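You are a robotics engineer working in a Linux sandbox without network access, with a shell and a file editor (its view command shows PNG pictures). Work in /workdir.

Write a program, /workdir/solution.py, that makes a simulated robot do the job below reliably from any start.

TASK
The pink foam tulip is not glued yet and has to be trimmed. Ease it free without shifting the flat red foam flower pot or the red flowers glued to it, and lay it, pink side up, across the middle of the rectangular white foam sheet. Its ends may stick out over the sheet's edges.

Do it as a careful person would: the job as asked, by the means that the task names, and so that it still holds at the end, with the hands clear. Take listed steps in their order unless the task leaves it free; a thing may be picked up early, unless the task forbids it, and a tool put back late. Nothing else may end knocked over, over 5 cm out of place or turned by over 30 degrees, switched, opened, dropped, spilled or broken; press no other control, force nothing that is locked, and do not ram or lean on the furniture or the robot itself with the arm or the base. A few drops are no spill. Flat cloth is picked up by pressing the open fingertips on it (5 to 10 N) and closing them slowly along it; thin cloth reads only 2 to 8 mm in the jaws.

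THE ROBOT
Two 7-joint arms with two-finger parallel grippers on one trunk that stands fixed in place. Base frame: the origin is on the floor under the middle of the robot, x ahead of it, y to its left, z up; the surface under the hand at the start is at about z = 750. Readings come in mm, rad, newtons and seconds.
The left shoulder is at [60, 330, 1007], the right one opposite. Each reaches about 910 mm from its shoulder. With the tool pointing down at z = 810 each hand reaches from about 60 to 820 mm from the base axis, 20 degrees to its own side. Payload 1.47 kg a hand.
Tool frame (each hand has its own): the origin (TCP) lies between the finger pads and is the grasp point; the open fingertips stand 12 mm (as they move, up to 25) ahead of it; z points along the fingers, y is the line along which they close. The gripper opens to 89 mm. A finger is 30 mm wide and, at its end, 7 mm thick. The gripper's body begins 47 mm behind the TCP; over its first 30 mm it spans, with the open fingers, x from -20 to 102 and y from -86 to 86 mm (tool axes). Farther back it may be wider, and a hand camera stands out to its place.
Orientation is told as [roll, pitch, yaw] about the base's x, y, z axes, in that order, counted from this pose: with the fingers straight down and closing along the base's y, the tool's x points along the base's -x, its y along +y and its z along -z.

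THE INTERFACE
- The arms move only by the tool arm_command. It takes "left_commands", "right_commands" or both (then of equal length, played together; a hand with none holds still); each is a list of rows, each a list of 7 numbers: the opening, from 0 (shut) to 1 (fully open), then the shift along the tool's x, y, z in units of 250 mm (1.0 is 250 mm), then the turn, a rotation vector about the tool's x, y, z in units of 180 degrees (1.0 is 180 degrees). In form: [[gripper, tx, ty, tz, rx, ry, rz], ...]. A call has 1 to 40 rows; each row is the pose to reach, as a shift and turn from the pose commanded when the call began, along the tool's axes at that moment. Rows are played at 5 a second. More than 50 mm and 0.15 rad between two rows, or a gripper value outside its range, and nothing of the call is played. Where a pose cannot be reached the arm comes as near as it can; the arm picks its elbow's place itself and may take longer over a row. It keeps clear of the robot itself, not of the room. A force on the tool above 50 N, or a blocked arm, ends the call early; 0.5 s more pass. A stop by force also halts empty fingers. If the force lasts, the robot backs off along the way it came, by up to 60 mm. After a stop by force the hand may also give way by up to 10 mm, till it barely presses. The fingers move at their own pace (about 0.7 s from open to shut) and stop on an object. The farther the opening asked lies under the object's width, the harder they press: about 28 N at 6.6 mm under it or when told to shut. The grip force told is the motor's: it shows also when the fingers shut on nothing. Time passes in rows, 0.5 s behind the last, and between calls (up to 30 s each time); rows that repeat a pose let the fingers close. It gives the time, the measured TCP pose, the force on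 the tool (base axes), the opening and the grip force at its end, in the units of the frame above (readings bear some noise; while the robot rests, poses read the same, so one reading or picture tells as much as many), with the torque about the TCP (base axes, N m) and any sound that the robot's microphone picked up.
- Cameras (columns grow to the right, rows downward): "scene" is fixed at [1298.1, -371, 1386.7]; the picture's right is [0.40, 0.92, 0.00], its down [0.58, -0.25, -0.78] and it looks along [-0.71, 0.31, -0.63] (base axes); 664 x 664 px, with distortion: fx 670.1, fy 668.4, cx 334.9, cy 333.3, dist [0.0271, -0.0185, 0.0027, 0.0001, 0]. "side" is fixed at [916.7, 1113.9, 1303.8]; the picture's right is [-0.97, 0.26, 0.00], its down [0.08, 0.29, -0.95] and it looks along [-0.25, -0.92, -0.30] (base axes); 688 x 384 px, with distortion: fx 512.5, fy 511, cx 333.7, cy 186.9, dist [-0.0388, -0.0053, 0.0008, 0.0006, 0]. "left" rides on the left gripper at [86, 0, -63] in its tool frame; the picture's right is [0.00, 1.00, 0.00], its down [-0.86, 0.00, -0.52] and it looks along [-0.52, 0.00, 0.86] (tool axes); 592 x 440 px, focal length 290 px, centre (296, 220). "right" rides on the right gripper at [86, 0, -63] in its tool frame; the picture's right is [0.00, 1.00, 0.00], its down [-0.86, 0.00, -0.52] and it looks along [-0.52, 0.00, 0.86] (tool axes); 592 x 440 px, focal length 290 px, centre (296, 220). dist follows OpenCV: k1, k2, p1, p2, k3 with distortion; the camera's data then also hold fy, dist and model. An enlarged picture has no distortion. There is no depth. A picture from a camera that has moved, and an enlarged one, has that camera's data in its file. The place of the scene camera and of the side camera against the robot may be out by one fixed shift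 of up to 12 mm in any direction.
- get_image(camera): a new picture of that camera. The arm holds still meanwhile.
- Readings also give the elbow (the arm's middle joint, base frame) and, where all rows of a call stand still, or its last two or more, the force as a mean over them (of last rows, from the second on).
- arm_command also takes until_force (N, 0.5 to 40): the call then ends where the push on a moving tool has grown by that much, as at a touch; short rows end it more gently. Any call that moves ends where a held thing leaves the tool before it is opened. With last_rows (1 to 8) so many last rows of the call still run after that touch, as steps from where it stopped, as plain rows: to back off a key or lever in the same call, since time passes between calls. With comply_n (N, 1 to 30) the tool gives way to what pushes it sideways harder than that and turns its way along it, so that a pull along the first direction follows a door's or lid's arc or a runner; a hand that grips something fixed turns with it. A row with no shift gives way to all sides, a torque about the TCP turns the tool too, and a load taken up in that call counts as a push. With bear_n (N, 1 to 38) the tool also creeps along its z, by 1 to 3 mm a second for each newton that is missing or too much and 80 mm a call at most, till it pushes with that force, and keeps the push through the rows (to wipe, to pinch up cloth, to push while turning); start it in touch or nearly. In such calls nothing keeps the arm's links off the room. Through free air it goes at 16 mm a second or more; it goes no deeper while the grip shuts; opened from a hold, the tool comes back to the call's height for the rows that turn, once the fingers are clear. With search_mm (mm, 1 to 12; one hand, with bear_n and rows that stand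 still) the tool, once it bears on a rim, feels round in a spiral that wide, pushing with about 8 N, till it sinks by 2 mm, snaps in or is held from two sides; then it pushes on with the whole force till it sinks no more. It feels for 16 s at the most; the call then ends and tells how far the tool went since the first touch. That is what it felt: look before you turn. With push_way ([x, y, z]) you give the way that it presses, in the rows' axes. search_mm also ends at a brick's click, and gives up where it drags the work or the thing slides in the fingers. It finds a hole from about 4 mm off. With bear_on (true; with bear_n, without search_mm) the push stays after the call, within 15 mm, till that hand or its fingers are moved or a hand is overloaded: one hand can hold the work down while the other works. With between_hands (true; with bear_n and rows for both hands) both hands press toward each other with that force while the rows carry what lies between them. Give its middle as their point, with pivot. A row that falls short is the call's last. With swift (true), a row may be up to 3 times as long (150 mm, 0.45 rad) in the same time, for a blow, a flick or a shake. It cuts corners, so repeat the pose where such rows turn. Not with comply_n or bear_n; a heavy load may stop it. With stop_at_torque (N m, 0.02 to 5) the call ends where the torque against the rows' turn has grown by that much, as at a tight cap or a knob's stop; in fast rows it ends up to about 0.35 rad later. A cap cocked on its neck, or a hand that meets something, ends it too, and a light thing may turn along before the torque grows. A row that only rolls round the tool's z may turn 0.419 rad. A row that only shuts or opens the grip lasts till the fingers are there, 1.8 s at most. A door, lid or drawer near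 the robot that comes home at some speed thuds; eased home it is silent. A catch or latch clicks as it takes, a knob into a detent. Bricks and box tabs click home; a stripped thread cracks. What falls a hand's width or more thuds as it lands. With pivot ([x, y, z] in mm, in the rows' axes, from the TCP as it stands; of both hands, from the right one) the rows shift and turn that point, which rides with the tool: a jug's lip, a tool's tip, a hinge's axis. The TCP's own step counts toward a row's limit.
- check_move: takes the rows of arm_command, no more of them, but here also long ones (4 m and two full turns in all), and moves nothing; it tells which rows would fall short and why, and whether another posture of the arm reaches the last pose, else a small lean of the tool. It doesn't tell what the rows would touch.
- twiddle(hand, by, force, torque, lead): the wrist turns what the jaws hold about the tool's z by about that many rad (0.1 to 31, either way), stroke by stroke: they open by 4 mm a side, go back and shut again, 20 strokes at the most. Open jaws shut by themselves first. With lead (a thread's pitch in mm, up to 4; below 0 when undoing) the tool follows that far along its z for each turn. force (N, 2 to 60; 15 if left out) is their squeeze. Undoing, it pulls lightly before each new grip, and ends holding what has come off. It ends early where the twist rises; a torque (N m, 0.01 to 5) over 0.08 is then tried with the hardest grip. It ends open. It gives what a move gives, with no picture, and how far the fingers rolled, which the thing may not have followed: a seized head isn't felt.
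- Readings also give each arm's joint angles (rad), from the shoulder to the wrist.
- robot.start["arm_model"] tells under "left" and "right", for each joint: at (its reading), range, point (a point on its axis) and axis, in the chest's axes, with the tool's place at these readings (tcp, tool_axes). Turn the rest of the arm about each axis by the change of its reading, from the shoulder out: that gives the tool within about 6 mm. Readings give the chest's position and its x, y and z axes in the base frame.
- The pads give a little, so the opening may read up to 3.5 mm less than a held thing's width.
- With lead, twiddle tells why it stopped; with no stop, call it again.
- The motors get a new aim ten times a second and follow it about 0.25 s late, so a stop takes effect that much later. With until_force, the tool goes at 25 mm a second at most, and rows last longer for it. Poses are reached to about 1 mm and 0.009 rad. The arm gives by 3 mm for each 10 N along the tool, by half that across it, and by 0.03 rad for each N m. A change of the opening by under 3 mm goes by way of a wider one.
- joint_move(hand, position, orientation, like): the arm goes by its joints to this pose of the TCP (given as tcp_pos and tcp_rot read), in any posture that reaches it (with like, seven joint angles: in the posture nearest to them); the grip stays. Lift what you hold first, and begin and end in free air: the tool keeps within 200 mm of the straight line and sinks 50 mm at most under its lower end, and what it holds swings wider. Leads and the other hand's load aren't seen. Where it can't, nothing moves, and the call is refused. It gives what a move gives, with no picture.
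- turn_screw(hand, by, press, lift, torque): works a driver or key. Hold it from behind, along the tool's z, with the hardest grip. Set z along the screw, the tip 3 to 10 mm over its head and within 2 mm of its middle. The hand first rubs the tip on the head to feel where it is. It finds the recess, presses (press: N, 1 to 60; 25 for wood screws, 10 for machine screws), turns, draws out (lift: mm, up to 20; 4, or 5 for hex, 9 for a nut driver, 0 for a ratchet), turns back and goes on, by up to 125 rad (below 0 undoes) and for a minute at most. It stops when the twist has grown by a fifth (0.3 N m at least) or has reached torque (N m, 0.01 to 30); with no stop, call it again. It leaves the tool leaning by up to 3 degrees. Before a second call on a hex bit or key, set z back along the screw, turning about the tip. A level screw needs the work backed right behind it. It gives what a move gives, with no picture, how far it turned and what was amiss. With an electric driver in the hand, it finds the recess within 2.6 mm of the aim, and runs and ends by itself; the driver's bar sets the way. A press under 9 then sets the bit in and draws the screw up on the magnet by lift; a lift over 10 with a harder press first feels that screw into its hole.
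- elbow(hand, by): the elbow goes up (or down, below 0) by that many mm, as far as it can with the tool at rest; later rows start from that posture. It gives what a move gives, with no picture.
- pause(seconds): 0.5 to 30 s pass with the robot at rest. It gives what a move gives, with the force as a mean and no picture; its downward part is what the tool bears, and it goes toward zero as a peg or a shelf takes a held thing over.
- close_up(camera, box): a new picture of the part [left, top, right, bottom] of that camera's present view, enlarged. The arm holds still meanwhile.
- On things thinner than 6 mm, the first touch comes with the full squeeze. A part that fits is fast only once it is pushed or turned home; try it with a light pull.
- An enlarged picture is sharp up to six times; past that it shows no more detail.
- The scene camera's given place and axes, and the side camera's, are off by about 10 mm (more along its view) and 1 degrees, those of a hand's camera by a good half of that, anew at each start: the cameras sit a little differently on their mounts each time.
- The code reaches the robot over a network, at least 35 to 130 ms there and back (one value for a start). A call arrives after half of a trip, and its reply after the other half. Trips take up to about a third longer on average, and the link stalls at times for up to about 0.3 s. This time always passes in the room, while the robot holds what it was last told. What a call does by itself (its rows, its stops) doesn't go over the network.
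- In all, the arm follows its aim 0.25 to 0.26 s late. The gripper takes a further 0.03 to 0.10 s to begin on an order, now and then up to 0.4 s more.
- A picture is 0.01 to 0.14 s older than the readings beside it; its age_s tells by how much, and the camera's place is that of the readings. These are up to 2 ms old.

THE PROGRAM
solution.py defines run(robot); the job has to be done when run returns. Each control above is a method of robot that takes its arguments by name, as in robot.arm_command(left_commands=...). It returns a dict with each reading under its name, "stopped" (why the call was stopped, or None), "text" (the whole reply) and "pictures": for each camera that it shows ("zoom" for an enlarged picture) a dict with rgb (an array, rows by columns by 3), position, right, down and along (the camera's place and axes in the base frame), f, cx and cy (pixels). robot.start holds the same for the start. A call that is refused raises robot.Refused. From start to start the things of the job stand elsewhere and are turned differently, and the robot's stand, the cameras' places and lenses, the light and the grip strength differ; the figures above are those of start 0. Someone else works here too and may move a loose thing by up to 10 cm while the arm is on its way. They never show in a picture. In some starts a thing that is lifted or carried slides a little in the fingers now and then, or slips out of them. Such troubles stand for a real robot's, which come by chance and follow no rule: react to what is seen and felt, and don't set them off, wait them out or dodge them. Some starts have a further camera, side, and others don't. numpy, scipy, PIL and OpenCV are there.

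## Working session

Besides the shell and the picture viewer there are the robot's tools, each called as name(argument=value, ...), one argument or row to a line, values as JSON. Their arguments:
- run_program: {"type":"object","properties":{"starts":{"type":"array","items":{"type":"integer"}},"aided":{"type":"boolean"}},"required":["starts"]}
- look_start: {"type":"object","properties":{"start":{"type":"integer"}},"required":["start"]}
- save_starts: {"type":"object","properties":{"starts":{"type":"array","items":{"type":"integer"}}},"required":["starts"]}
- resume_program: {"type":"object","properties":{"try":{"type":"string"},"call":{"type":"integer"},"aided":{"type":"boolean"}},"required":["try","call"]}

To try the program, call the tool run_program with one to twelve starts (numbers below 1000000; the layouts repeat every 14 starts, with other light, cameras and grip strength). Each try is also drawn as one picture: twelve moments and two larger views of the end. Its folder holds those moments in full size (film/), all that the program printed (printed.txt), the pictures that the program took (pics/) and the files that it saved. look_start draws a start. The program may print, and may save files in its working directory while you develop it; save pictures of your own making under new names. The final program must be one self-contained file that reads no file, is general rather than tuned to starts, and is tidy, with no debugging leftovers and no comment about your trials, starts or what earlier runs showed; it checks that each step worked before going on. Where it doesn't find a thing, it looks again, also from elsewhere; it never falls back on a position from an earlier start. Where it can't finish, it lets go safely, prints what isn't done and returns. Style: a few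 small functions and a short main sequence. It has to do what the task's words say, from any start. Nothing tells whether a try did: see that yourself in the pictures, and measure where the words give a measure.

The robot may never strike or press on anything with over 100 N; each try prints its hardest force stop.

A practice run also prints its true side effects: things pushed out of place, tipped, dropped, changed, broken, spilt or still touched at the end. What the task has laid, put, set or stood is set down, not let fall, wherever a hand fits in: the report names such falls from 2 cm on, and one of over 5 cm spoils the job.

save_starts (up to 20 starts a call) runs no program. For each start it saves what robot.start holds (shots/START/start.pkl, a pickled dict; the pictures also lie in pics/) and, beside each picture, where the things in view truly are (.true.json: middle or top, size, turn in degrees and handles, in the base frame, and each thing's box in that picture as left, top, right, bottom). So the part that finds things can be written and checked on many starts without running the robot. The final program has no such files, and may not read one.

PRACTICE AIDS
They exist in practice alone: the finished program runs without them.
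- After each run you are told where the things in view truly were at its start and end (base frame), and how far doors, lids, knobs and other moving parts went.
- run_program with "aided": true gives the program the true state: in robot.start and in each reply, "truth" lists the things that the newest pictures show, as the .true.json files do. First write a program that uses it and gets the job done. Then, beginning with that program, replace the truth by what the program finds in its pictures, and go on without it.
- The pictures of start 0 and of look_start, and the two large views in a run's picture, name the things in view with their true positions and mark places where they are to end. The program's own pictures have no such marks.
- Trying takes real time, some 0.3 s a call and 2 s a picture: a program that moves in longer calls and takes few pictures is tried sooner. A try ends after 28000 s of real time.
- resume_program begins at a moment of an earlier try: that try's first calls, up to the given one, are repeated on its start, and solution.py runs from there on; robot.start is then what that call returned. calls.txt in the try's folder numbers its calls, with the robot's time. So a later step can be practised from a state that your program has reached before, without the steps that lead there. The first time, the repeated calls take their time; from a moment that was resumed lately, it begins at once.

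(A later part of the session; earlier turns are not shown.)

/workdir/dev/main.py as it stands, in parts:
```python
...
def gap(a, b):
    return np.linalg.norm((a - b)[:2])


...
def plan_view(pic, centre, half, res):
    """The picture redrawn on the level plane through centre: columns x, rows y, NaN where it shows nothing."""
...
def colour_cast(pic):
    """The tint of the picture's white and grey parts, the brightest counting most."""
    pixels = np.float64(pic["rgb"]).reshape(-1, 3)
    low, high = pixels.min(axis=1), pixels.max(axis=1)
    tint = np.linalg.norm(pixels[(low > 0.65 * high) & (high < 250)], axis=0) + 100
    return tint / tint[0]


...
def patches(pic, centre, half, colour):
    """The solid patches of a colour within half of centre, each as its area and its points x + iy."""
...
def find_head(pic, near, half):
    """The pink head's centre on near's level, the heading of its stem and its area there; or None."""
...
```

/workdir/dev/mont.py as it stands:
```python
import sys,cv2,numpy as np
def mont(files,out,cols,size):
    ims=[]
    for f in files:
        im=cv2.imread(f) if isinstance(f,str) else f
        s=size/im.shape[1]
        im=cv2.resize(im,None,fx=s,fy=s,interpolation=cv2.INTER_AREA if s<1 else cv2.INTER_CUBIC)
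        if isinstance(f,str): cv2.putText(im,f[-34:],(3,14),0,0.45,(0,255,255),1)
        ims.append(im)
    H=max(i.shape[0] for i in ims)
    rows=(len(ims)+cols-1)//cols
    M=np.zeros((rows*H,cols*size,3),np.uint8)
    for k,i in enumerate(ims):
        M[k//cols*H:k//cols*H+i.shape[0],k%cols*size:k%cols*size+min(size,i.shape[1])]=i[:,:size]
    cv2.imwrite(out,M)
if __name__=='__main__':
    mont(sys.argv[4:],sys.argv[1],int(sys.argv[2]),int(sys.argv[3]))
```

run_program(
  starts=[210,211,212,213,214,215,216,217,218,219,220,221],
)

```text
start 210: the program ran to its end; ended at 119 s after 107 calls; force stops 0; side effects: none; picture: runs/025_start210/film.png
truly, at the start (base frame, mm): foam tulip middle [771.0, -45.0, 807.0], turned 90.0 degrees; small foam sheet middle [407.0, -2.0, 757.0], turned -79.0 degrees; foam flower pot middle [961.0, -83.0, 801.0], turned 90.0 degrees; foam offcut middle [628.0, 183.0, 789.0], turned 3.0 degrees; foam offcut middle [672.0, 179.0, 823.0], turned 94.0 degrees; foam offcut middle [629.0, 301.0, 819.0], turned 96.0 degrees; foam offcut middle [681.0, 172.0, 806.0], turned 67.0 degrees; foam offcut middle [654.0, 279.0, 810.0], turned 144.0 degrees; foam flower middle [756.0, -17.0, 791.0], turned 90.0 degrees; foam flower middle [785.0, 34.0, 791.0], turned 90.0 degrees; foam offcut middle [728.0, 307.0, 828.0], turned 121.0 degrees; foam leaf middle [747.0, 117.0, 785.0], turned 126.0 degrees; foam offcut middle [642.0, 367.0, 786.0], turned 65.0 degrees; foam offcut middle [730.0, 288.0, 806.0], turned 101.0 degrees; foam leaf middle [756.0, 210.0, 786.0], turned 177.0 degrees; foam flower middle [759.0, -95.0, 791.0], turned 90.0 degrees
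truly, at the end (base frame, mm): foam tulip middle [402.0, -1.0, 770.0], turned -164.0 degrees; small foam sheet middle [407.0, -2.0, 757.0], turned -79.0 degrees; foam flower pot middle [961.0, -83.0, 801.0], turned 90.0 degrees; foam offcut middle [628.0, 183.0, 789.0], turned 3.0 degrees; foam offcut middle [672.0, 179.0, 823.0], turned 94.0 degrees; foam offcut middle [629.0, 301.0, 819.0], turned 96.0 degrees; foam offcut middle [681.0, 172.0, 806.0], turned 67.0 degrees; foam offcut middle [654.0, 279.0, 810.0], turned 144.0 degrees; scrap tub middle [340.0, -710.0, 785.0], turned 90.0 degrees; foam offcut middle [642.0, 367.0, 786.0], turned 65.0 degrees; foam offcut middle [728.0, 307.0, 828.0], turned 121.0 degrees; wooden box lid middle [650.0, -476.0, 819.0], turned to -0.0 degrees (shut 0.0, open 100.0); foam flower middle [785.0, 34.0, 791.0], turned 90.0 degrees; foam flower middle [756.0, -17.0, 791.0], turned 90.0 degrees; foam offcut middle [730.0, 288.0, 806.0], turned 101.0 degrees; foam leaf middle [747.0, 117.0, 785.0], turned 126.0 degrees
truly, parts that move: wooden box lid turns from 0 (shut) to 100 (open) degrees: -0 at the start, -0 to -0 on the way, -0 at the end
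Done: the tulip lies pink side up, 11 mm from the sheet's middle.

start 211: the program ran to its end; ended at 125 s after 107 calls; force stops 0; side effects: none; picture: runs/025_start211/film.png
truly, at the start (base frame, mm): foam tulip middle [771.0, -95.0, 807.0], turned 90.0 degrees; small foam sheet middle [348.0, 36.0, 756.0], turned 136.0 degrees; foam flower pot middle [961.0, -133.0, 801.0], turned 90.0 degrees; foam offcut middle [628.0, 133.0, 789.0], turned 3.0 degrees; foam offcut middle [672.0, 129.0, 823.0], turned 94.0 degrees; foam offcut middle [629.0, 251.0, 819.0], turned 96.0 degrees; foam offcut middle [681.0, 122.0, 806.0], turned 67.0 degrees; foam offcut middle [654.0, 229.0, 810.0], turned 144.0 degrees; foam flower middle [759.0, -145.0, 791.0], turned 90.0 degrees; foam flower middle [761.0, -223.0, 791.0], turned 90.0 degrees; foam flower middle [756.0, -67.0, 791.0], turned 90.0 degrees
truly, at the end (base frame, mm): foam tulip middle [349.0, 34.0, 769.0], turned 160.0 degrees; small foam sheet middle [348.0, 36.0, 756.0], turned 136.0 degrees; foam flower pot middle [961.0, -133.0, 801.0], turned 90.0 degrees; foam offcut middle [629.0, 251.0, 819.0], turned 96.0 degrees; foam offcut middle [628.0, 133.0, 789.0], turned 3.0 degrees; foam offcut middle [654.0, 229.0, 810.0], turned 144.0 degrees; foam offcut middle [672.0, 129.0, 823.0], turned 94.0 degrees; scrap tub middle [340.0, -760.0, 785.0], turned 90.0 degrees; foam offcut middle [642.0, 317.0, 786.0], turned 65.0 degrees; foam offcut middle [681.0, 122.0, 806.0], turned 67.0 degrees; wooden box lid middle [650.0, -526.0, 819.0], turned to -0.0 degrees (shut 0.0, open 100.0); foam bar middle [681.0, 328.0, 795.0], turned 29.0 degrees; foam scrap middle [689.0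, 307.0, 793.0], turned 102.0 degrees; foam offcut middle [728.0, 257.0, 828.0], turned 121.0 degrees; wooden box middle [650.0, -526.0, 781.0], turned 85.0 degrees; foam offcut middle [730.0, 238.0, 806.0], turned 101.0 degrees
truly, parts that move: wooden box lid turns from 0 (shut) to 100 (open) degrees: -0 at the start, -0 to -0 on the way, -0 at the end
Done: the tulip lies pink side up, 7 mm from the sheet's middle.

start 212: the program ran to its end; ended at 246 s after 198 calls; force stops 0; side effects: none; picture: runs/025_start212/film.png
truly, at the start (base frame, mm): foam tulip middle [771.0, -145.0, 807.0], turned 90.0 degrees; small foam sheet middle [329.0, 223.0, 756.0], turned 171.0 degrees; foam flower pot middle [961.0, -183.0, 801.0], turned 90.0 degrees; foam offcut middle [629.0, 201.0, 819.0], turned 96.0 degrees; foam flower middle [759.0, -195.0, 791.0], turned 90.0 degrees; foam flower middle [756.0, -117.0, 791.0], turned 90.0 degrees; foam offcut middle [654.0, 179.0, 810.0], turned 144.0 degrees; foam offcut middle [628.0, 83.0, 789.0], turned 3.0 degrees; foam flower middle [761.0, -273.0, 791.0], turned 90.0 degrees; foam offcut middle [642.0, 267.0, 786.0], turned 65.0 degrees; foam offcut middle [672.0, 79.0, 823.0], turned 94.0 degrees; foam flower middle [785.0, -66.0, 791.0], turned 90.0 degrees; foam bar middle [681.0, 278.0, 795.0], turned 29.0 degrees; foam offcut middle [681.0, 72.0, 806.0], turned 67.0 degrees; foam offcut middle [728.0, 207.0, 828.0], turned 121.0 degrees; foam scrap middle [689.0, 257.0, 793.0], turned 102.0 degrees
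truly, at the end (base frame, mm): foam tulip middle [321.0, 224.0, 769.0], turned 177.0 degrees; small foam sheet middle [329.0, 223.0, 756.0], turned 171.0 degrees; foam flower pot middle [961.0, -183.0, 801.0], turned 90.0 degrees; pot of red poster paint middle [300.0, 660.0, 771.0], turned 90.0 degrees; foam offcut middle [629.0, 201.0, 819.0], turned 96.0 degrees; foam sheet offcut middle [624.0, 432.0, 766.0], turned 102.0 degrees; foam offcut middle [642.0, 267.0, 786.0], turned 65.0 degrees; wooden box lid middle [650.0, -576.0, 819.0], turned to -0.0 degrees (shut 0.0, open 100.0); unpainted foam flower head middle [469.0, 661.0, 759.0], turned 104.0 degrees; scrap tub middle [340.0, -810.0, 785.0], turned 90.0 degrees; foam bar middle [681.0, 278.0, 795.0], turned 29.0 degrees; foam offcut middle [654.0, 179.0, 810.0], turned 144.0 degrees; wooden box middle [650.0, -576.0, 781.0], turned 85.0 degrees; foam scrap middle [689.0, 257.0, 793.0], turned 102.0 degrees
truly, parts that move: wooden box lid turns from 0 (shut) to 100 (open) degrees: -0 at the start, -0 to -0 on the way, -0 at the end
Setback: the tulip slipped out of the fingers.
Setback: the tulip slipped out of the fingers.
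Setback: the tulip is not under the hand.
Done: the tulip lies pink side up, 10 mm from the sheet's middle.

start 213: the program ran to its end; ended at 115 s after 102 calls; force stops 0; side effects: none; picture: runs/025_start213/film.png
truly, at the start (base frame, mm): foam tulip middle [771.0, -95.0, 807.0], turned 90.0 degrees; small foam sheet middle [345.0, -14.0, 756.0], turned -20.0 degrees; foam flower pot middle [961.0, -133.0, 801.0], turned 90.0 degrees; foam offcut middle [629.0, 251.0, 819.0], turned 96.0 degrees; foam offcut middle [628.0, 133.0, 789.0], turned 3.0 degrees; foam offcut middle [672.0, 129.0, 823.0], turned 94.0 degrees; foam offcut middle [654.0, 229.0, 810.0], turned 144.0 degrees; foam offcut middle [681.0, 122.0, 806.0], turned 67.0 degrees; foam offcut middle [642.0, 317.0, 786.0], turned 65.0 degrees; foam offcut middle [728.0, 257.0, 828.0], turned 121.0 degrees; foam scrap middle [689.0, 307.0, 793.0], turned 102.0 degrees; foam bar middle [681.0, 328.0, 795.0], turned 29.0 degrees; foam offcut middle [730.0, 238.0, 806.0], turned 101.0 degrees; foam offcut middle [742.0, 248.0, 790.0], turned 55.0 degrees; foam leaf middle [756.0, 160.0, 786.0], turned 177.0 degrees; foam leaf middle [747.0, 67.0, 785.0], turned 126.0 degrees
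truly, at the end (base frame, mm): foam tulip middle [347.0, -13.0, 769.0], turned 167.0 degrees; small foam sheet middle [346.0, -14.0, 756.0], turned -21.0 degrees; foam flower pot middle [961.0, -133.0, 801.0], turned 90.0 degrees; foam offcut middle [629.0, 251.0, 819.0], turned 96.0 degrees; foam offcut middle [628.0, 133.0, 789.0], turned 3.0 degrees; foam offcut middle [672.0, 129.0, 823.0], turned 94.0 degrees; foam offcut middle [654.0, 229.0, 810.0], turned 144.0 degrees; scrap tub middle [340.0, -760.0, 785.0], turned 90.0 degrees; foam offcut middle [681.0, 122.0, 806.0], turned 67.0 degrees; wooden box lid middle [650.0, -526.0, 819.0], turned to -0.0 degrees (shut 0.0, open 100.0); foam offcut middle [642.0, 317.0, 786.0], turned 65.0 degrees; wooden box middle [650.0, -526.0, 781.0], turned 85.0 degrees; foam offcut middle [728.0, 257.0, 828.0], turned 121.0 degrees; foam bar middle [681.0, 328.0, 795.0], turned 29.0 degrees
truly, parts that move: wooden box lid turns from 0 (shut) to 100 (open) degrees: -0 at the start, -0 to -0 on the way, -0 at the end
Done: the tulip lies pink side up, 7 mm from the sheet's middle.

start 214: the program ran to its end; ended at 119 s after 107 calls; force stops 0; side effects: none; picture: runs/025_start214/film.png
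truly, at the start (base frame, mm): foam tulip middle [771.0, -145.0, 807.0], turned 90.0 degrees; small foam sheet middle [390.0, 128.0, 756.0], turned 174.0 degrees; foam flower pot middle [961.0, -183.0, 801.0], turned 90.0 degrees; foam flower middle [759.0, -195.0, 791.0], turned 90.0 degrees; foam offcut middle [629.0, 201.0, 819.0], turned 96.0 degrees; foam flower middle [761.0, -273.0, 791.0], turned 90.0 degrees; foam flower middle [756.0, -117.0, 791.0], turned 90.0 degrees; foam offcut middle [654.0, 179.0, 810.0], turned 144.0 degrees; foam offcut middle [628.0, 83.0, 789.0], turned 3.0 degrees; foam offcut middle [672.0, 79.0, 823.0], turned 94.0 degrees; foam offcut middle [642.0, 267.0, 786.0], turned 65.0 degrees; foam flower middle [785.0, -66.0, 791.0], turned 90.0 degrees
truly, at the end (base frame, mm): foam tulip middle [387.0, 123.0, 769.0], turned -180.0 degrees; small foam sheet middle [390.0, 128.0, 756.0], turned 174.0 degrees; foam flower pot middle [961.0, -183.0, 801.0], turned 90.0 degrees; foam offcut middle [629.0, 201.0, 819.0], turned 96.0 degrees; foam offcut middle [642.0, 267.0, 786.0], turned 65.0 degrees; foam offcut middle [654.0, 179.0, 810.0], turned 144.0 degrees; foam bar middle [681.0, 278.0, 795.0], turned 29.0 degrees; foam scrap middle [689.0, 257.0, 793.0], turned 102.0 degrees; foam offcut middle [628.0, 83.0, 789.0], turned 3.0 degrees; foam sheet offcut middle [624.0, 432.0, 766.0], turned 102.0 degrees; foam offcut middle [728.0, 207.0, 828.0], turned 121.0 degrees; foam offcut middle [672.0, 79.0, 823.0], turned 94.0 degrees; wooden box lid middle [650.0, -576.0, 819.0], turned to -0.0 degrees (shut 0.0, open 100.0); foam offcut middle [681.0, 72.0, 806.0], turned 67.0 degrees; foam offcut middle [730.0, 188.0,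 806.0], turned 101.0 degrees; scrap tub middle [340.0, -810.0, 785.0], turned 90.0 degrees
truly, parts that move: wooden box lid turns from 0 (shut) to 100 (open) degrees: -0 at the start, -0 to -0 on the way, -0 at the end
Done: the tulip lies pink side up, 7 mm from the sheet's middle.

start 215: the program ran to its end; ended at 129 s after 107 calls; force stops 0; side effects: none; picture: runs/025_start215/film.png
truly, at the start (base frame, mm): foam tulip middle [771.0, -95.0, 807.0], turned 90.0 degrees; small foam sheet middle [364.0, 189.0, 756.0], turned 1.0 degrees; foam flower pot middle [961.0, -133.0, 801.0], turned 90.0 degrees; scrap tub middle [340.0, -760.0, 785.0], turned 90.0 degrees; wooden box lid middle [650.0, -526.0, 819.0], turned to -0.0 degrees (shut 0.0, open 100.0); foam offcut middle [629.0, 251.0, 819.0], turned 96.0 degrees; pencil middle [450.0, -840.0, 754.0], turned 96.0 degrees; wooden box middle [650.0, -526.0, 781.0], turned 85.0 degrees; foam offcut middle [654.0, 229.0, 810.0], turned 144.0 degrees; foam offcut middle [628.0, 133.0, 789.0], turned 3.0 degrees; foam offcut middle [672.0, 129.0, 823.0], turned 94.0 degrees; foam offcut middle [642.0, 317.0, 786.0], turned 65.0 degrees; foam offcut middle [681.0, 122.0, 806.0], turned 67.0 degrees; foam bar middle [681.0, 328.0, 795.0], turned 29.0 degrees; foam offcut middle [728.0, 257.0, 828.0], turned 121.0 degrees; foam scrap middle [689.0, 307.0, 793.0], turned 102.0 degrees
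truly, at the end (base frame, mm): foam tulip middle [365.0, 190.0, 769.0], turned -172.0 degrees; small foam sheet middle [364.0, 189.0, 756.0], turned 1.0 degrees; foam flower pot middle [961.0, -133.0, 801.0], turned 90.0 degrees; foam offcut middle [629.0, 251.0, 819.0], turned 96.0 degrees; foam offcut middle [642.0, 317.0, 786.0], turned 65.0 degrees; foam offcut middle [654.0, 229.0, 810.0], turned 144.0 degrees; foam bar middle [681.0, 328.0, 795.0], turned 29.0 degrees; scrap tub middle [340.0, -760.0, 785.0], turned 90.0 degrees; foam sheet offcut middle [624.0, 482.0, 766.0], turned 102.0 degrees; foam scrap middle [689.0, 307.0, 793.0], turned 102.0 degrees; wooden box lid middle [650.0, -526.0, 819.0], turned to -0.0 degrees (shut 0.0, open 100.0); foam offcut middle [628.0, 133.0, 789.0], turned 3.0 degrees; foam offcut middle [728.0, 257.0, 828.0], turned 121.0 degrees; foam offcut middle [672.0, 129.0, 823.0], turned 94.0 degrees; wooden box middle [650.0, -526.0, 781.0], turned 85.0 degrees; foam offcut middle [730.0, 238.0, 806.0], turned 101.0 degrees
truly, parts that move: wooden box lid turns from 0 (shut) to 100 (open) degrees: -0 at the start, -0 to -0 on the way, -0 at the end
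Done: the tulip lies pink side up, 6 mm from the sheet's middle.

start 216: the program ran to its end; ended at 117 s after 108 calls; force stops 0; side effects: none; picture: runs/025_start216/film.png
truly, at the start (base frame, mm): foam tulip middle [771.0, -45.0, 807.0], turned 90.0 degrees; small foam sheet middle [375.0, -47.0, 757.0], turned -57.0 degrees; foam flower pot middle [961.0, -83.0, 801.0], turned 90.0 degrees; foam offcut middle [672.0, 179.0, 823.0], turned 94.0 degrees; foam offcut middle [628.0, 183.0, 789.0], turned 3.0 degrees; foam offcut middle [681.0, 172.0, 806.0], turned 67.0 degrees; foam offcut middle [629.0, 301.0, 819.0], turned 96.0 degrees; foam offcut middle [654.0, 279.0, 810.0], turned 144.0 degrees; foam flower middle [756.0, -17.0, 791.0], turned 90.0 degrees; foam flower middle [785.0, 34.0, 791.0], turned 90.0 degrees; foam leaf middle [747.0, 117.0, 785.0], turned 126.0 degrees; foam offcut middle [728.0, 307.0, 828.0], turned 121.0 degrees; foam flower middle [759.0, -95.0, 791.0], turned 90.0 degrees; foam offcut middle [730.0, 288.0, 806.0], turned 101.0 degrees; foam leaf middle [756.0, 210.0, 786.0], turned 177.0 degrees; foam flower middle [761.0, -173.0, 791.0], turned 90.0 degrees
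truly, at the end (base frame, mm): foam tulip middle [368.0, -50.0, 770.0], turned -148.0 degrees; small foam sheet middle [375.0, -47.0, 757.0], turned -57.0 degrees; foam flower pot middle [961.0, -83.0, 801.0], turned 90.0 degrees; foam offcut middle [628.0, 183.0, 789.0], turned 3.0 degrees; scrap tub middle [340.0, -710.0, 785.0], turned 90.0 degrees; foam offcut middle [672.0, 179.0, 823.0], turned 94.0 degrees; foam offcut middle [629.0, 301.0, 819.0], turned 96.0 degrees; foam offcut middle [681.0, 172.0, 806.0], turned 67.0 degrees; foam offcut middle [654.0, 279.0, 810.0], turned 144.0 degrees; wooden box lid middle [650.0, -476.0, 819.0], turned to -0.0 degrees (shut 0.0, open 100.0); foam flower middle [756.0, -17.0, 791.0], turned 90.0 degrees; foam flower middle [785.0, 34.0, 791.0], turned 90.0 degrees; wooden box middle [650.0, -476.0, 781.0], turned 85.0 degrees; pencil middle [450.0, -790.0, 754.0], turned 96.0 degrees; foam flower middle [759.0, -95.0, 791.0], turned 90.0 degrees; foam leaf middle [747.0, 117.0, 785.0], turned 126.0 degrees
truly, parts that move: wooden box lid turns from 0 (shut) to 100 (open) degrees: -0 at the start, -0 to -0 on the way, -0 at the end
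Done: the tulip lies pink side up, 3 mm from the sheet's middle.

start 217: the program ran to its end; ended at 122 s after 107 calls; force stops 0; side effects: none; picture: runs/025_start217/film.png
truly, at the start (base frame, mm): foam tulip middle [771.0, -145.0, 807.0], turned 90.0 degrees; small foam sheet middle [398.0, -21.0, 757.0], turned -42.0 degrees; foam flower pot middle [961.0, -183.0, 801.0], turned 90.0 degrees; foam offcut middle [629.0, 201.0, 819.0], turned 96.0 degrees; foam offcut middle [628.0, 83.0, 789.0], turned 3.0 degrees; foam offcut middle [672.0, 79.0, 823.0], turned 94.0 degrees; foam offcut middle [654.0, 179.0, 810.0], turned 144.0 degrees; foam offcut middle [681.0, 72.0, 806.0], turned 67.0 degrees; foam flower middle [759.0, -195.0, 791.0], turned 90.0 degrees; foam flower middle [761.0, -273.0, 791.0], turned 90.0 degrees; foam offcut middle [642.0, 267.0, 786.0], turned 65.0 degrees; foam flower middle [756.0, -117.0, 791.0], turned 90.0 degrees; foam offcut middle [728.0, 207.0, 828.0], turned 121.0 degrees
truly, at the end (base frame, mm): foam tulip middle [393.0, -34.0, 770.0], turned 160.0 degrees; small foam sheet middle [398.0, -21.0, 757.0], turned -42.0 degrees; foam flower pot middle [961.0, -183.0, 801.0], turned 90.0 degrees; foam offcut middle [629.0, 201.0, 819.0], turned 96.0 degrees; foam offcut middle [628.0, 83.0, 789.0], turned 3.0 degrees; foam offcut middle [654.0, 179.0, 810.0], turned 144.0 degrees; foam offcut middle [672.0, 79.0, 823.0], turned 94.0 degrees; foam offcut middle [681.0, 72.0, 806.0], turned 67.0 degrees; foam offcut middle [642.0, 267.0, 786.0], turned 65.0 degrees; foam offcut middle [728.0, 207.0, 828.0], turned 121.0 degrees; foam bar middle [681.0, 278.0, 795.0], turned 29.0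 degrees; foam scrap middle [689.0, 257.0, 793.0], turned 102.0 degrees; foam offcut middle [730.0, 188.0, 806.0], turned 101.0 degrees; wooden box lid middle [650.0, -576.0, 819.0], turned to -0.0 degrees (shut 0.0, open 100.0); scrap tub middle [340.0, -810.0, 785.0], turned 90.0 degrees; foam offcut middle [742.0, 198.0, 790.0], turned 55.0 degrees
truly, parts that move: wooden box lid turns from 0 (shut) to 100 (open) degrees: -0 at the start, -0 to -0 on the way, -0 at the end
Done: the tulip lies pink side up, 14 mm from the sheet's middle.

start 218: the program ran to its end; ended at 277 s after 219 calls; force stops 0; side effects: none; picture: runs/025_start218/film.png
truly, at the start (base frame, mm): foam tulip middle [771.0, -95.0, 807.0], turned 90.0 degrees; small foam sheet middle [361.0, -66.0, 756.0], turned -5.0 degrees; foam flower pot middle [961.0, -133.0, 801.0], turned 90.0 degrees; wooden box lid middle [650.0, -526.0, 819.0], turned to -0.0 degrees (shut 0.0, open 100.0); foam flower middle [761.0, -223.0, 791.0], turned 90.0 degrees; wooden box middle [650.0, -526.0, 781.0], turned 85.0 degrees; foam flower middle [805.0, -263.0, 791.0], turned 90.0 degrees; foam flower middle [759.0, -145.0, 791.0], turned 90.0 degrees; foam offcut middle [628.0, 133.0, 789.0], turned 3.0 degrees; foam offcut middle [672.0, 129.0, 823.0], turned 94.0 degrees; foam offcut middle [629.0, 251.0, 819.0], turned 96.0 degrees; foam offcut middle [681.0, 122.0, 806.0], turned 67.0 degrees; foam offcut middle [654.0, 229.0, 810.0], turned 144.0 degrees; foam flower middle [756.0, -67.0, 791.0], turned 90.0 degrees
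truly, at the end (base frame, mm): foam tulip middle [349.0, -65.0, 769.0], turned -180.0 degrees; small foam sheet middle [361.0, -66.0, 756.0], turned -5.0 degrees; foam flower pot middle [961.0, -133.0, 801.0], turned 90.0 degrees; foam offcut middle [628.0, 133.0, 789.0], turned 3.0 degrees; foam offcut middle [672.0, 129.0, 823.0], turned 94.0 degrees; foam offcut middle [629.0, 251.0, 819.0], turned 96.0 degrees; scrap tub middle [340.0, -760.0, 785.0], turned 90.0 degrees; foam offcut middle [681.0, 122.0, 806.0], turned 67.0 degrees; foam offcut middle [654.0, 229.0, 810.0], turned 144.0 degrees; wooden box lid middle [650.0, -526.0, 819.0], turned to -0.0 degrees (shut 0.0, open 100.0); wooden box middle [650.0, -526.0, 781.0], turned 85.0 degrees; foam offcut middle [642.0, 317.0, 786.0], turned 65.0 degrees; foam flower middle [756.0, -67.0, 791.0], turned 90.0 degrees; foam flower middle [785.0, -16.0, 791.0], turned 90.0 degrees
truly, parts that move: wooden box lid turns from 0 (shut) to 100 (open) degrees: -0 at the start, -0 to -0 on the way, -0 at the end
Setback: the tulip slipped out of the fingers.
Setback: the tulip slipped out of the fingers.
Setback: the tulip slipped out of the fingers.
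Done: the tulip lies pink side up, 11 mm from the sheet's middle.

start 219: the program ran to its end; ended at 161 s after 140 calls; force stops 0; side effects: none; picture: runs/025_start219/film.png
truly, at the start (base frame, mm): foam tulip middle [771.0, -95.0, 807.0], turned 90.0 degrees; small foam sheet middle [354.0, 104.0, 756.0], turned 90.0 degrees; foam flower pot middle [961.0, -133.0, 801.0], turned 90.0 degrees; foam flower middle [759.0, -145.0, 791.0], turned 90.0 degrees; foam flower middle [756.0, -67.0, 791.0], turned 90.0 degrees; foam flower middle [761.0, -223.0, 791.0], turned 90.0 degrees; foam offcut middle [629.0, 251.0, 819.0], turned 96.0 degrees; foam flower middle [785.0, -16.0, 791.0], turned 90.0 degrees; foam offcut middle [628.0, 133.0, 789.0], turned 3.0 degrees; foam offcut middle [672.0, 129.0, 823.0], turned 94.0 degrees; foam flower middle [805.0, -263.0, 791.0], turned 90.0 degrees; foam offcut middle [654.0, 229.0, 810.0], turned 144.0 degrees; foam offcut middle [681.0, 122.0, 806.0], turned 67.0 degrees; foam leaf middle [747.0, 67.0, 785.0], turned 126.0 degrees; foam offcut middle [642.0, 317.0, 786.0], turned 65.0 degrees
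truly, at the end (base frame, mm): foam tulip middle [350.0, 97.0, 769.0], turned -173.0 degrees; small foam sheet middle [354.0, 104.0, 756.0], turned 90.0 degrees; foam flower pot middle [961.0, -133.0, 801.0], turned 90.0 degrees; foam offcut middle [629.0, 251.0, 819.0], turned 96.0 degrees; foam offcut middle [654.0, 229.0, 810.0], turned 144.0 degrees; foam offcut middle [628.0, 133.0, 789.0], turned 3.0 degrees; foam offcut middle [642.0, 317.0, 786.0], turned 65.0 degrees; scrap tub middle [340.0, -760.0, 785.0], turned 90.0 degrees; foam offcut middle [672.0, 129.0, 823.0], turned 94.0 degrees; foam bar middle [681.0, 328.0, 795.0], turned 29.0 degrees; wooden box lid middle [650.0, -526.0, 819.0], turned to -0.0 degrees (shut 0.0, open 100.0); foam offcut middle [681.0, 122.0, 806.0], turned 67.0 degrees; foam offcut middle [728.0, 257.0, 828.0], turned 121.0 degrees; wooden box middle [650.0, -526.0, 781.0], turned 85.0 degrees; foam offcut middle [730.0, 238.0, 806.0], turned 101.0 degrees; foam sheet offcut middle [624.0, 482.0, 766.0], turned 102.0 degrees
truly, parts that move: wooden box lid turns from 0 (shut) to 100 (open) degrees: -0 at the start, -0 to -0 on the way, -0 at the end
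Setback: the tulip slipped out of the fingers.
Done: the tulip lies pink side up, 7 mm from the sheet's middle.

start 220: the program ran to its end; ended at 118 s after 107 calls; force stops 0; side effects: none; picture: runs/025_start220/film.png
truly, at the start (base frame, mm): foam tulip middle [771.0, -95.0, 807.0], turned 90.0 degrees; small foam sheet middle [366.0, 118.0, 756.0], turned -95.0 degrees; foam flower pot middle [961.0, -134.0, 801.0], turned 90.0 degrees; foam offcut middle [629.0, 251.0, 819.0], turned 96.0 degrees; foam flower middle [759.0, -146.0, 791.0], turned 90.0 degrees; foam flower middle [756.0, -67.0, 791.0], turned 90.0 degrees; foam offcut middle [628.0, 133.0, 789.0], turned 2.0 degrees; foam offcut middle [654.0, 228.0, 810.0], turned 144.0 degrees; foam offcut middle [672.0, 128.0, 823.0], turned 94.0 degrees; foam flower middle [761.0, -224.0, 791.0], turned 90.0 degrees; foam offcut middle [681.0, 122.0, 806.0], turned 67.0 degrees; foam offcut middle [642.0, 317.0, 786.0], turned 65.0 degrees; foam flower middle [785.0, -16.0, 791.0], turned 90.0 degrees; foam offcut middle [728.0, 257.0, 828.0], turned 121.0 degrees; foam bar middle [681.0, 328.0, 795.0], turned 29.0 degrees; foam scrap middle [690.0, 307.0, 793.0], turned 102.0 degrees
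truly, at the end (base frame, mm): foam tulip middle [359.0, 111.0, 769.0], turned -177.0 degrees; small foam sheet middle [367.0, 117.0, 756.0], turned -95.0 degrees; foam flower pot middle [961.0, -134.0, 801.0], turned 90.0 degrees; foam offcut middle [629.0, 251.0, 819.0], turned 96.0 degrees; foam offcut middle [654.0, 228.0, 810.0], turned 144.0 degrees; foam offcut middle [642.0, 317.0, 786.0], turned 65.0 degrees; foam offcut middle [628.0, 133.0, 789.0], turned 2.0 degrees; foam offcut middle [672.0, 128.0, 823.0], turned 94.0 degrees; scrap tub middle [340.0, -760.0, 785.0], turned 90.0 degrees; foam bar middle [681.0, 328.0, 795.0], turned 29.0 degrees; foam scrap middle [690.0, 307.0, 793.0], turned 102.0 degrees; wooden box lid middle [650.0, -526.0, 819.0], turned to -0.0 degrees (shut 0.0, open 100.0); foam offcut middle [681.0, 122.0, 806.0], turned 67.0 degrees; foam offcut middle [728.0, 257.0, 828.0], turned 121.0 degrees; foam offcut middle [730.0, 238.0, 806.0], turned 101.0 degrees; foam sheet offcut middle [624.0, 481.0, 766.0], turned 102.0 degrees
truly, parts that move: wooden box lid turns from 0 (shut) to 100 (open) degrees: -0 at the start, -0 to -0 on the way, -0 at the end
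Done: the tulip lies pink side up, 7 mm from the sheet's middle.

start 221: the program ran to its end; ended at 127 s after 107 calls; force stops 0; side effects: none; picture: runs/025_start221/film.png
truly, at the start (base frame, mm): foam tulip middle [771.0, -45.0, 807.0], turned 90.0 degrees; small foam sheet middle [340.0, 212.0, 756.0], turned -15.0 degrees; foam flower pot middle [961.0, -84.0, 801.0], turned 90.0 degrees; foam flower middle [759.0, -96.0, 791.0], turned 90.0 degrees; foam flower middle [761.0, -174.0, 791.0], turned 90.0 degrees; foam offcut middle [629.0, 301.0, 819.0], turned 96.0 degrees; foam flower middle [756.0, -17.0, 791.0], turned 90.0 degrees; foam offcut middle [628.0, 183.0, 789.0], turned 2.0 degrees; foam offcut middle [672.0, 178.0, 823.0], turned 94.0 degrees; foam offcut middle [654.0, 278.0, 810.0], turned 144.0 degrees; foam offcut middle [681.0, 172.0, 806.0], turned 67.0 degrees; foam flower middle [785.0, 34.0, 791.0], turned 90.0 degrees; foam flower middle [804.0, -213.0, 791.0], turned 90.0 degrees; foam offcut middle [642.0, 367.0, 786.0], turned 65.0 degrees; foam offcut middle [728.0, 307.0, 828.0], turned 121.0 degrees; foam bar middle [681.0, 378.0, 795.0], turned 29.0 degrees
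truly, at the end (base frame, mm): foam tulip middle [342.0, 208.0, 769.0], turned 170.0 degrees; small foam sheet middle [340.0, 212.0, 756.0], turned -15.0 degrees; foam flower pot middle [961.0, -84.0, 801.0], turned 90.0 degrees; foam offcut middle [629.0, 301.0, 819.0], turned 96.0 degrees; scrap tub middle [340.0, -710.0, 785.0], turned 90.0 degrees; foam offcut middle [642.0, 367.0, 786.0], turned 65.0 degrees; foam offcut middle [654.0, 278.0, 810.0], turned 144.0 degrees; foam offcut middle [628.0, 183.0, 789.0], turned 2.0 degrees; foam bar middle [681.0, 378.0, 795.0], turned 29.0 degrees; wooden box lid middle [650.0, -476.0, 819.0], turned to -0.0 degrees (shut 0.0, open 100.0); foam scrap middle [690.0, 357.0, 793.0], turned 102.0 degrees; foam offcut middle [672.0, 178.0, 823.0], turned 94.0 degrees; foam sheet offcut middle [624.0, 531.0, 766.0], turned 102.0 degrees; foam offcut middle [728.0, 307.0, 828.0], turned 121.0 degrees; wooden box middle [650.0, -476.0, 781.0], turned 85.0 degrees; foam offcut middle [681.0, 172.0, 806.0], turned 67.0 degrees
truly, parts that move: wooden box lid turns from 0 (shut) to 100 (open) degrees: -0 at the start, -0 to -0 on the way, -0 at the end
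Done: the tulip lies pink side up, 4 mm from the sheet's middle.
```

```bash
cd /workdir && python dev/mont.py dev/ends025.png 4 400 $(for s in $(seq 210 221); do ls runs/025_start$s/pics/*_left.png | tail -1; done)
```

```text
(no output)
```

View /workdir/dev/ends025.png

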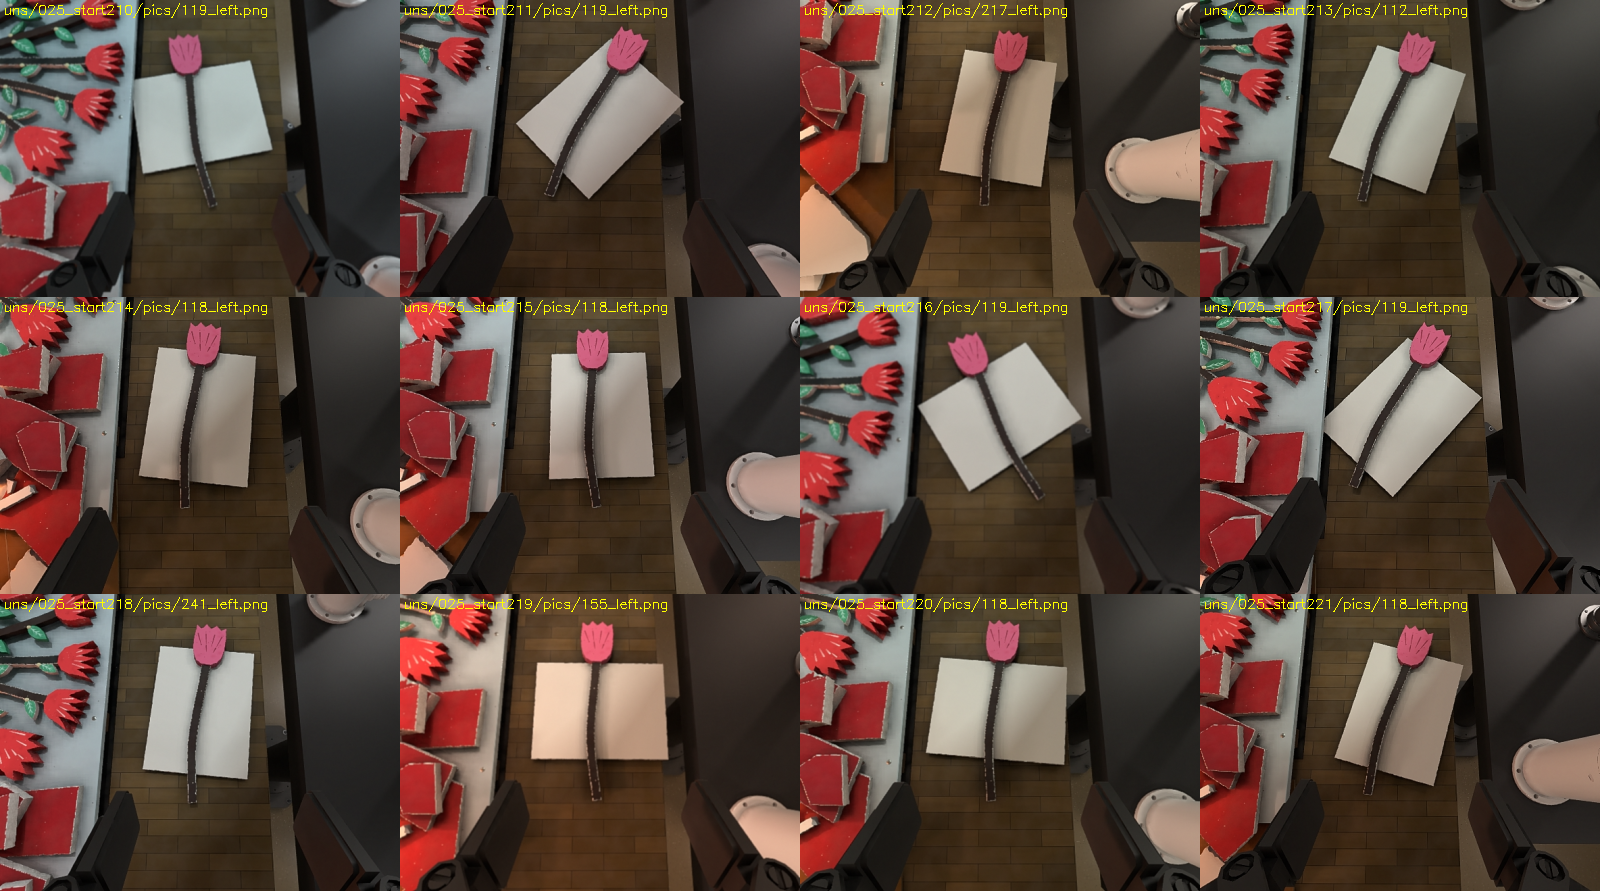

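View /workdir/runs/025_start212/film.png

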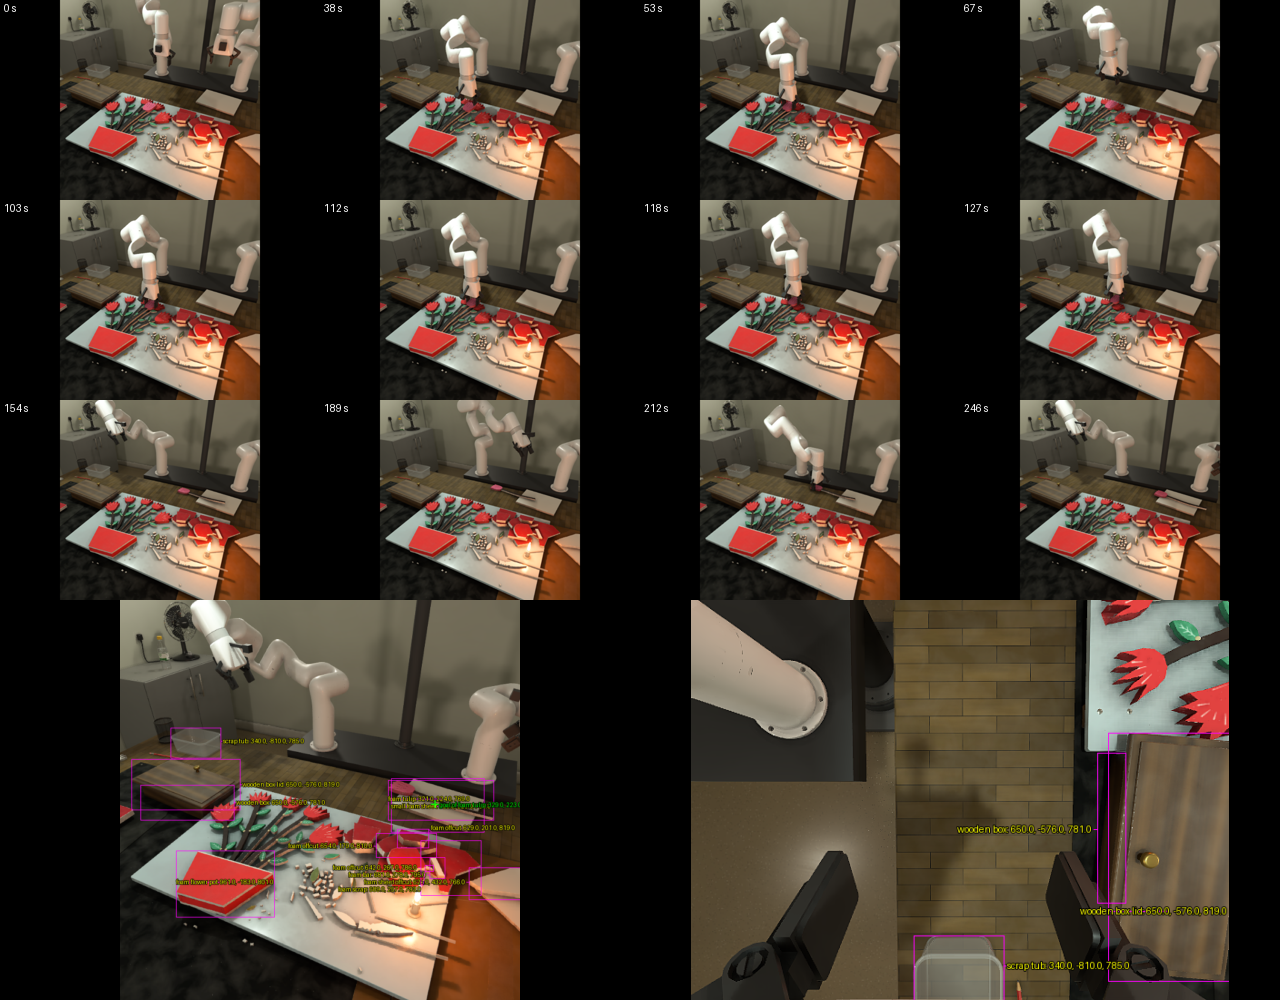

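View /workdir/runs/025_start218/film.png

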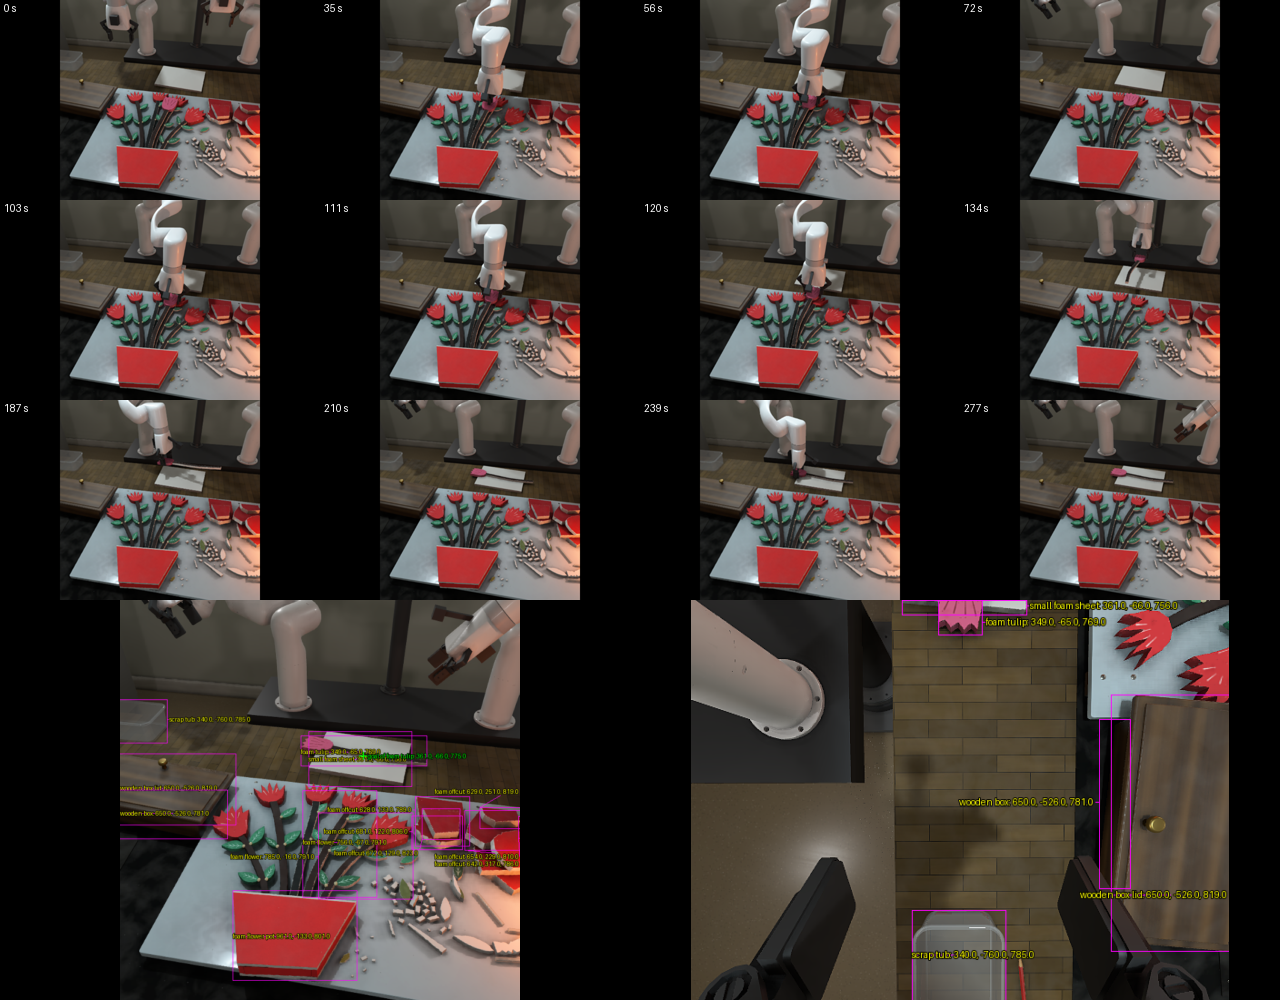

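```bash
cd /workdir && cat > dev/under.py <<'EOF'
import sys,json,glob,numpy as np
from PIL import Image
sys.path.insert(0,'dev'); import main as M
def load(f):
    j=json.load(open(f.replace('.png','.json')))
    p={k:(np.array(v,float) if isinstance(v,list) else v) for k,v in j.items()}
    p['rgb']=np.array(Image.open(f).convert('RGB')); return p
def grips(pattern):
    for f in sorted(glob.glob(pattern)):
        try: j=json.load(open(f.replace('.png','.json')))
        except FileNotFoundError: continue
        if abs(j['along'][2]+0.856)<0.01 and j['position'][2]<960 and '000_' not in f[-14:]:
            p=load(f); a=p['along'].copy(); a[2]=0; a/=np.linalg.norm(a)
            yield f,p,p['position']+86*a-[0,0,123]
if __name__=='__main__':
    for f,p,top in grips(sys.argv[1]):
        P=sorted(M.patches(p,top,100,M.is_pink),key=lambda q:-q[0])[:2]
        r=M.find_head(p,top,100)
        v=M.plan_view(p,top,15,1)/M.colour_cast(p); c=np.nanmedian(v.reshape(-1,3),0)
        if len(sys.argv)>2 or not r or r[2]<3600 or M.gap(r[0],top)>14:
            print(f[5:],'OK' if r and M.gap(r[0],top)<25 else 'FAIL',r and round(M.gap(r[0],top)),[(round(a),round(q.var()/a,2)) for a,q in P],'r',round(c[0]),np.round(c[1:]/c[0],2),'cast',np.round(M.colour_cast(p),2))
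EOF
python dev/under.py 'runs/025_start21[28]/pics/*_right.png' all; echo; python dev/under.py 'runs/0[12]*/pics/*_right.png'
```

```text
025_start212/pics/033_right.png OK 5 [(3971, np.float64(0.17))] r 159 [0.42 0.55] cast [1.   1.06 0.99]
025_start212/pics/083_right.png OK 5 [(3933, np.float64(0.17))] r 142 [0.42 0.54] cast [1.   1.06 0.99]
025_start212/pics/163_right.png FAIL 58 [(3789, np.float64(0.17))] r 64 [0.91 0.79] cast [1.   0.95 0.84]
025_start212/pics/191_right.png OK 5 [(3794, np.float64(0.17))] r 143 [0.46 0.62] cast [1.   0.94 0.84]
025_start218/pics/033_right.png OK 2 [(4538, np.float64(0.17))] r 125 [0.42 0.57] cast [1.   1.05 1.06]
025_start218/pics/085_right.png OK 3 [(4403, np.float64(0.17))] r 130 [0.43 0.57] cast [1.   1.05 1.05]
025_start218/pics/162_right.png OK 3 [(4680, np.float64(0.17))] r 117 [0.44 0.6 ] cast [1.   1.01 0.99]
025_start218/pics/211_right.png OK 4 [(4665, np.float64(0.17))] r 107 [0.44 0.61] cast [1.   1.01 0.97]

011_start0/pics/025_right.png OK 18 [(5629, np.float64(0.17))] r 119 [0.42 0.56] cast [1.   1.03 0.98]
011_start2/pics/026_right.png OK 15 [(7156, np.float64(0.17))] r 132 [0.4  0.53] cast [1.   1.02 0.94]
011_start2/pics/292_right.png OK 20 [(7989, np.float64(0.17))] r 143 [0.44 0.62] cast [1.   0.87 0.75]
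011_start3/pics/025_right.png OK 24 [(6723, np.float64(0.17))] r 127 [0.41 0.55] cast [1.   1.06 1.01]
021_start104/pics/043_right.png FAIL None [(11095, np.float64(0.17))] r 141 [0.42 0.56] cast [1.   1.07 1.11]
022_start104/pics/048_right.png FAIL None [(11121, np.float64(0.17)), (24, np.float64(0.16))] r 146 [0.42 0.56] cast [1.   1.07 1.1 ]
023_start104/pics/052_right.png FAIL None [(11088, np.float64(0.17)), (26, np.float64(0.16))] r 155 [0.43 0.57] cast [1.   1.06 1.1 ]
025_start212/pics/163_right.png FAIL 58 [(3789, np.float64(0.17))] r 64 [0.91 0.79] cast [1.   0.95 0.84]
```

```bash
cd /workdir && python - <<'EOF'
import sys,glob,numpy as np
sys.path.insert(0,'dev'); import main as M; from under import load
for f in sorted(glob.glob('runs/025_start212/pics/1[4-9]*.png')):
    p=load(f); r=M.find_head(p,np.array([330,50,764.]),300)
    print(f[-14:], r and (np.round(r[0][:2]),round(r[1],2)))
EOF
md5sum solution.py; cmp solution.py dev/main.py && echo same
```

```text
/142_scene.png (array([271., -41.]), np.float64(1.67))
/145_right.png (array([297., -22.]), np.float64(1.3))
/146_scene.png (array([270., -40.]), np.float64(1.68))
/149_right.png (array([304., -29.]), np.float64(1.35))
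/152_right.png (array([301., -31.]), np.float64(1.37))
/155_right.png (array([301., -30.]), np.float64(1.35))
/159_right.png (array([306., -28.]), np.float64(1.36))
/163_right.png (array([281., -89.]), np.float64(1.4))
/170_scene.png (array([ 247., -109.]), np.float64(-2.36))
/173_right.png (array([279., -87.]), np.float64(1.47))
/174_scene.png (array([ 247., -109.]), np.float64(-2.48))
/177_right.png (array([280., -95.]), np.float64(1.35))
/180_right.png (array([278., -97.]), np.float64(1.35))
/183_right.png (array([278., -96.]), np.float64(1.34))
/187_right.png (array([283., -94.]), np.float64(1.36))
/191_right.png (array([279., -94.]), np.float64(1.34))
daf81d0b20d54566e517ba9b691e93b3  solution.py
same
```

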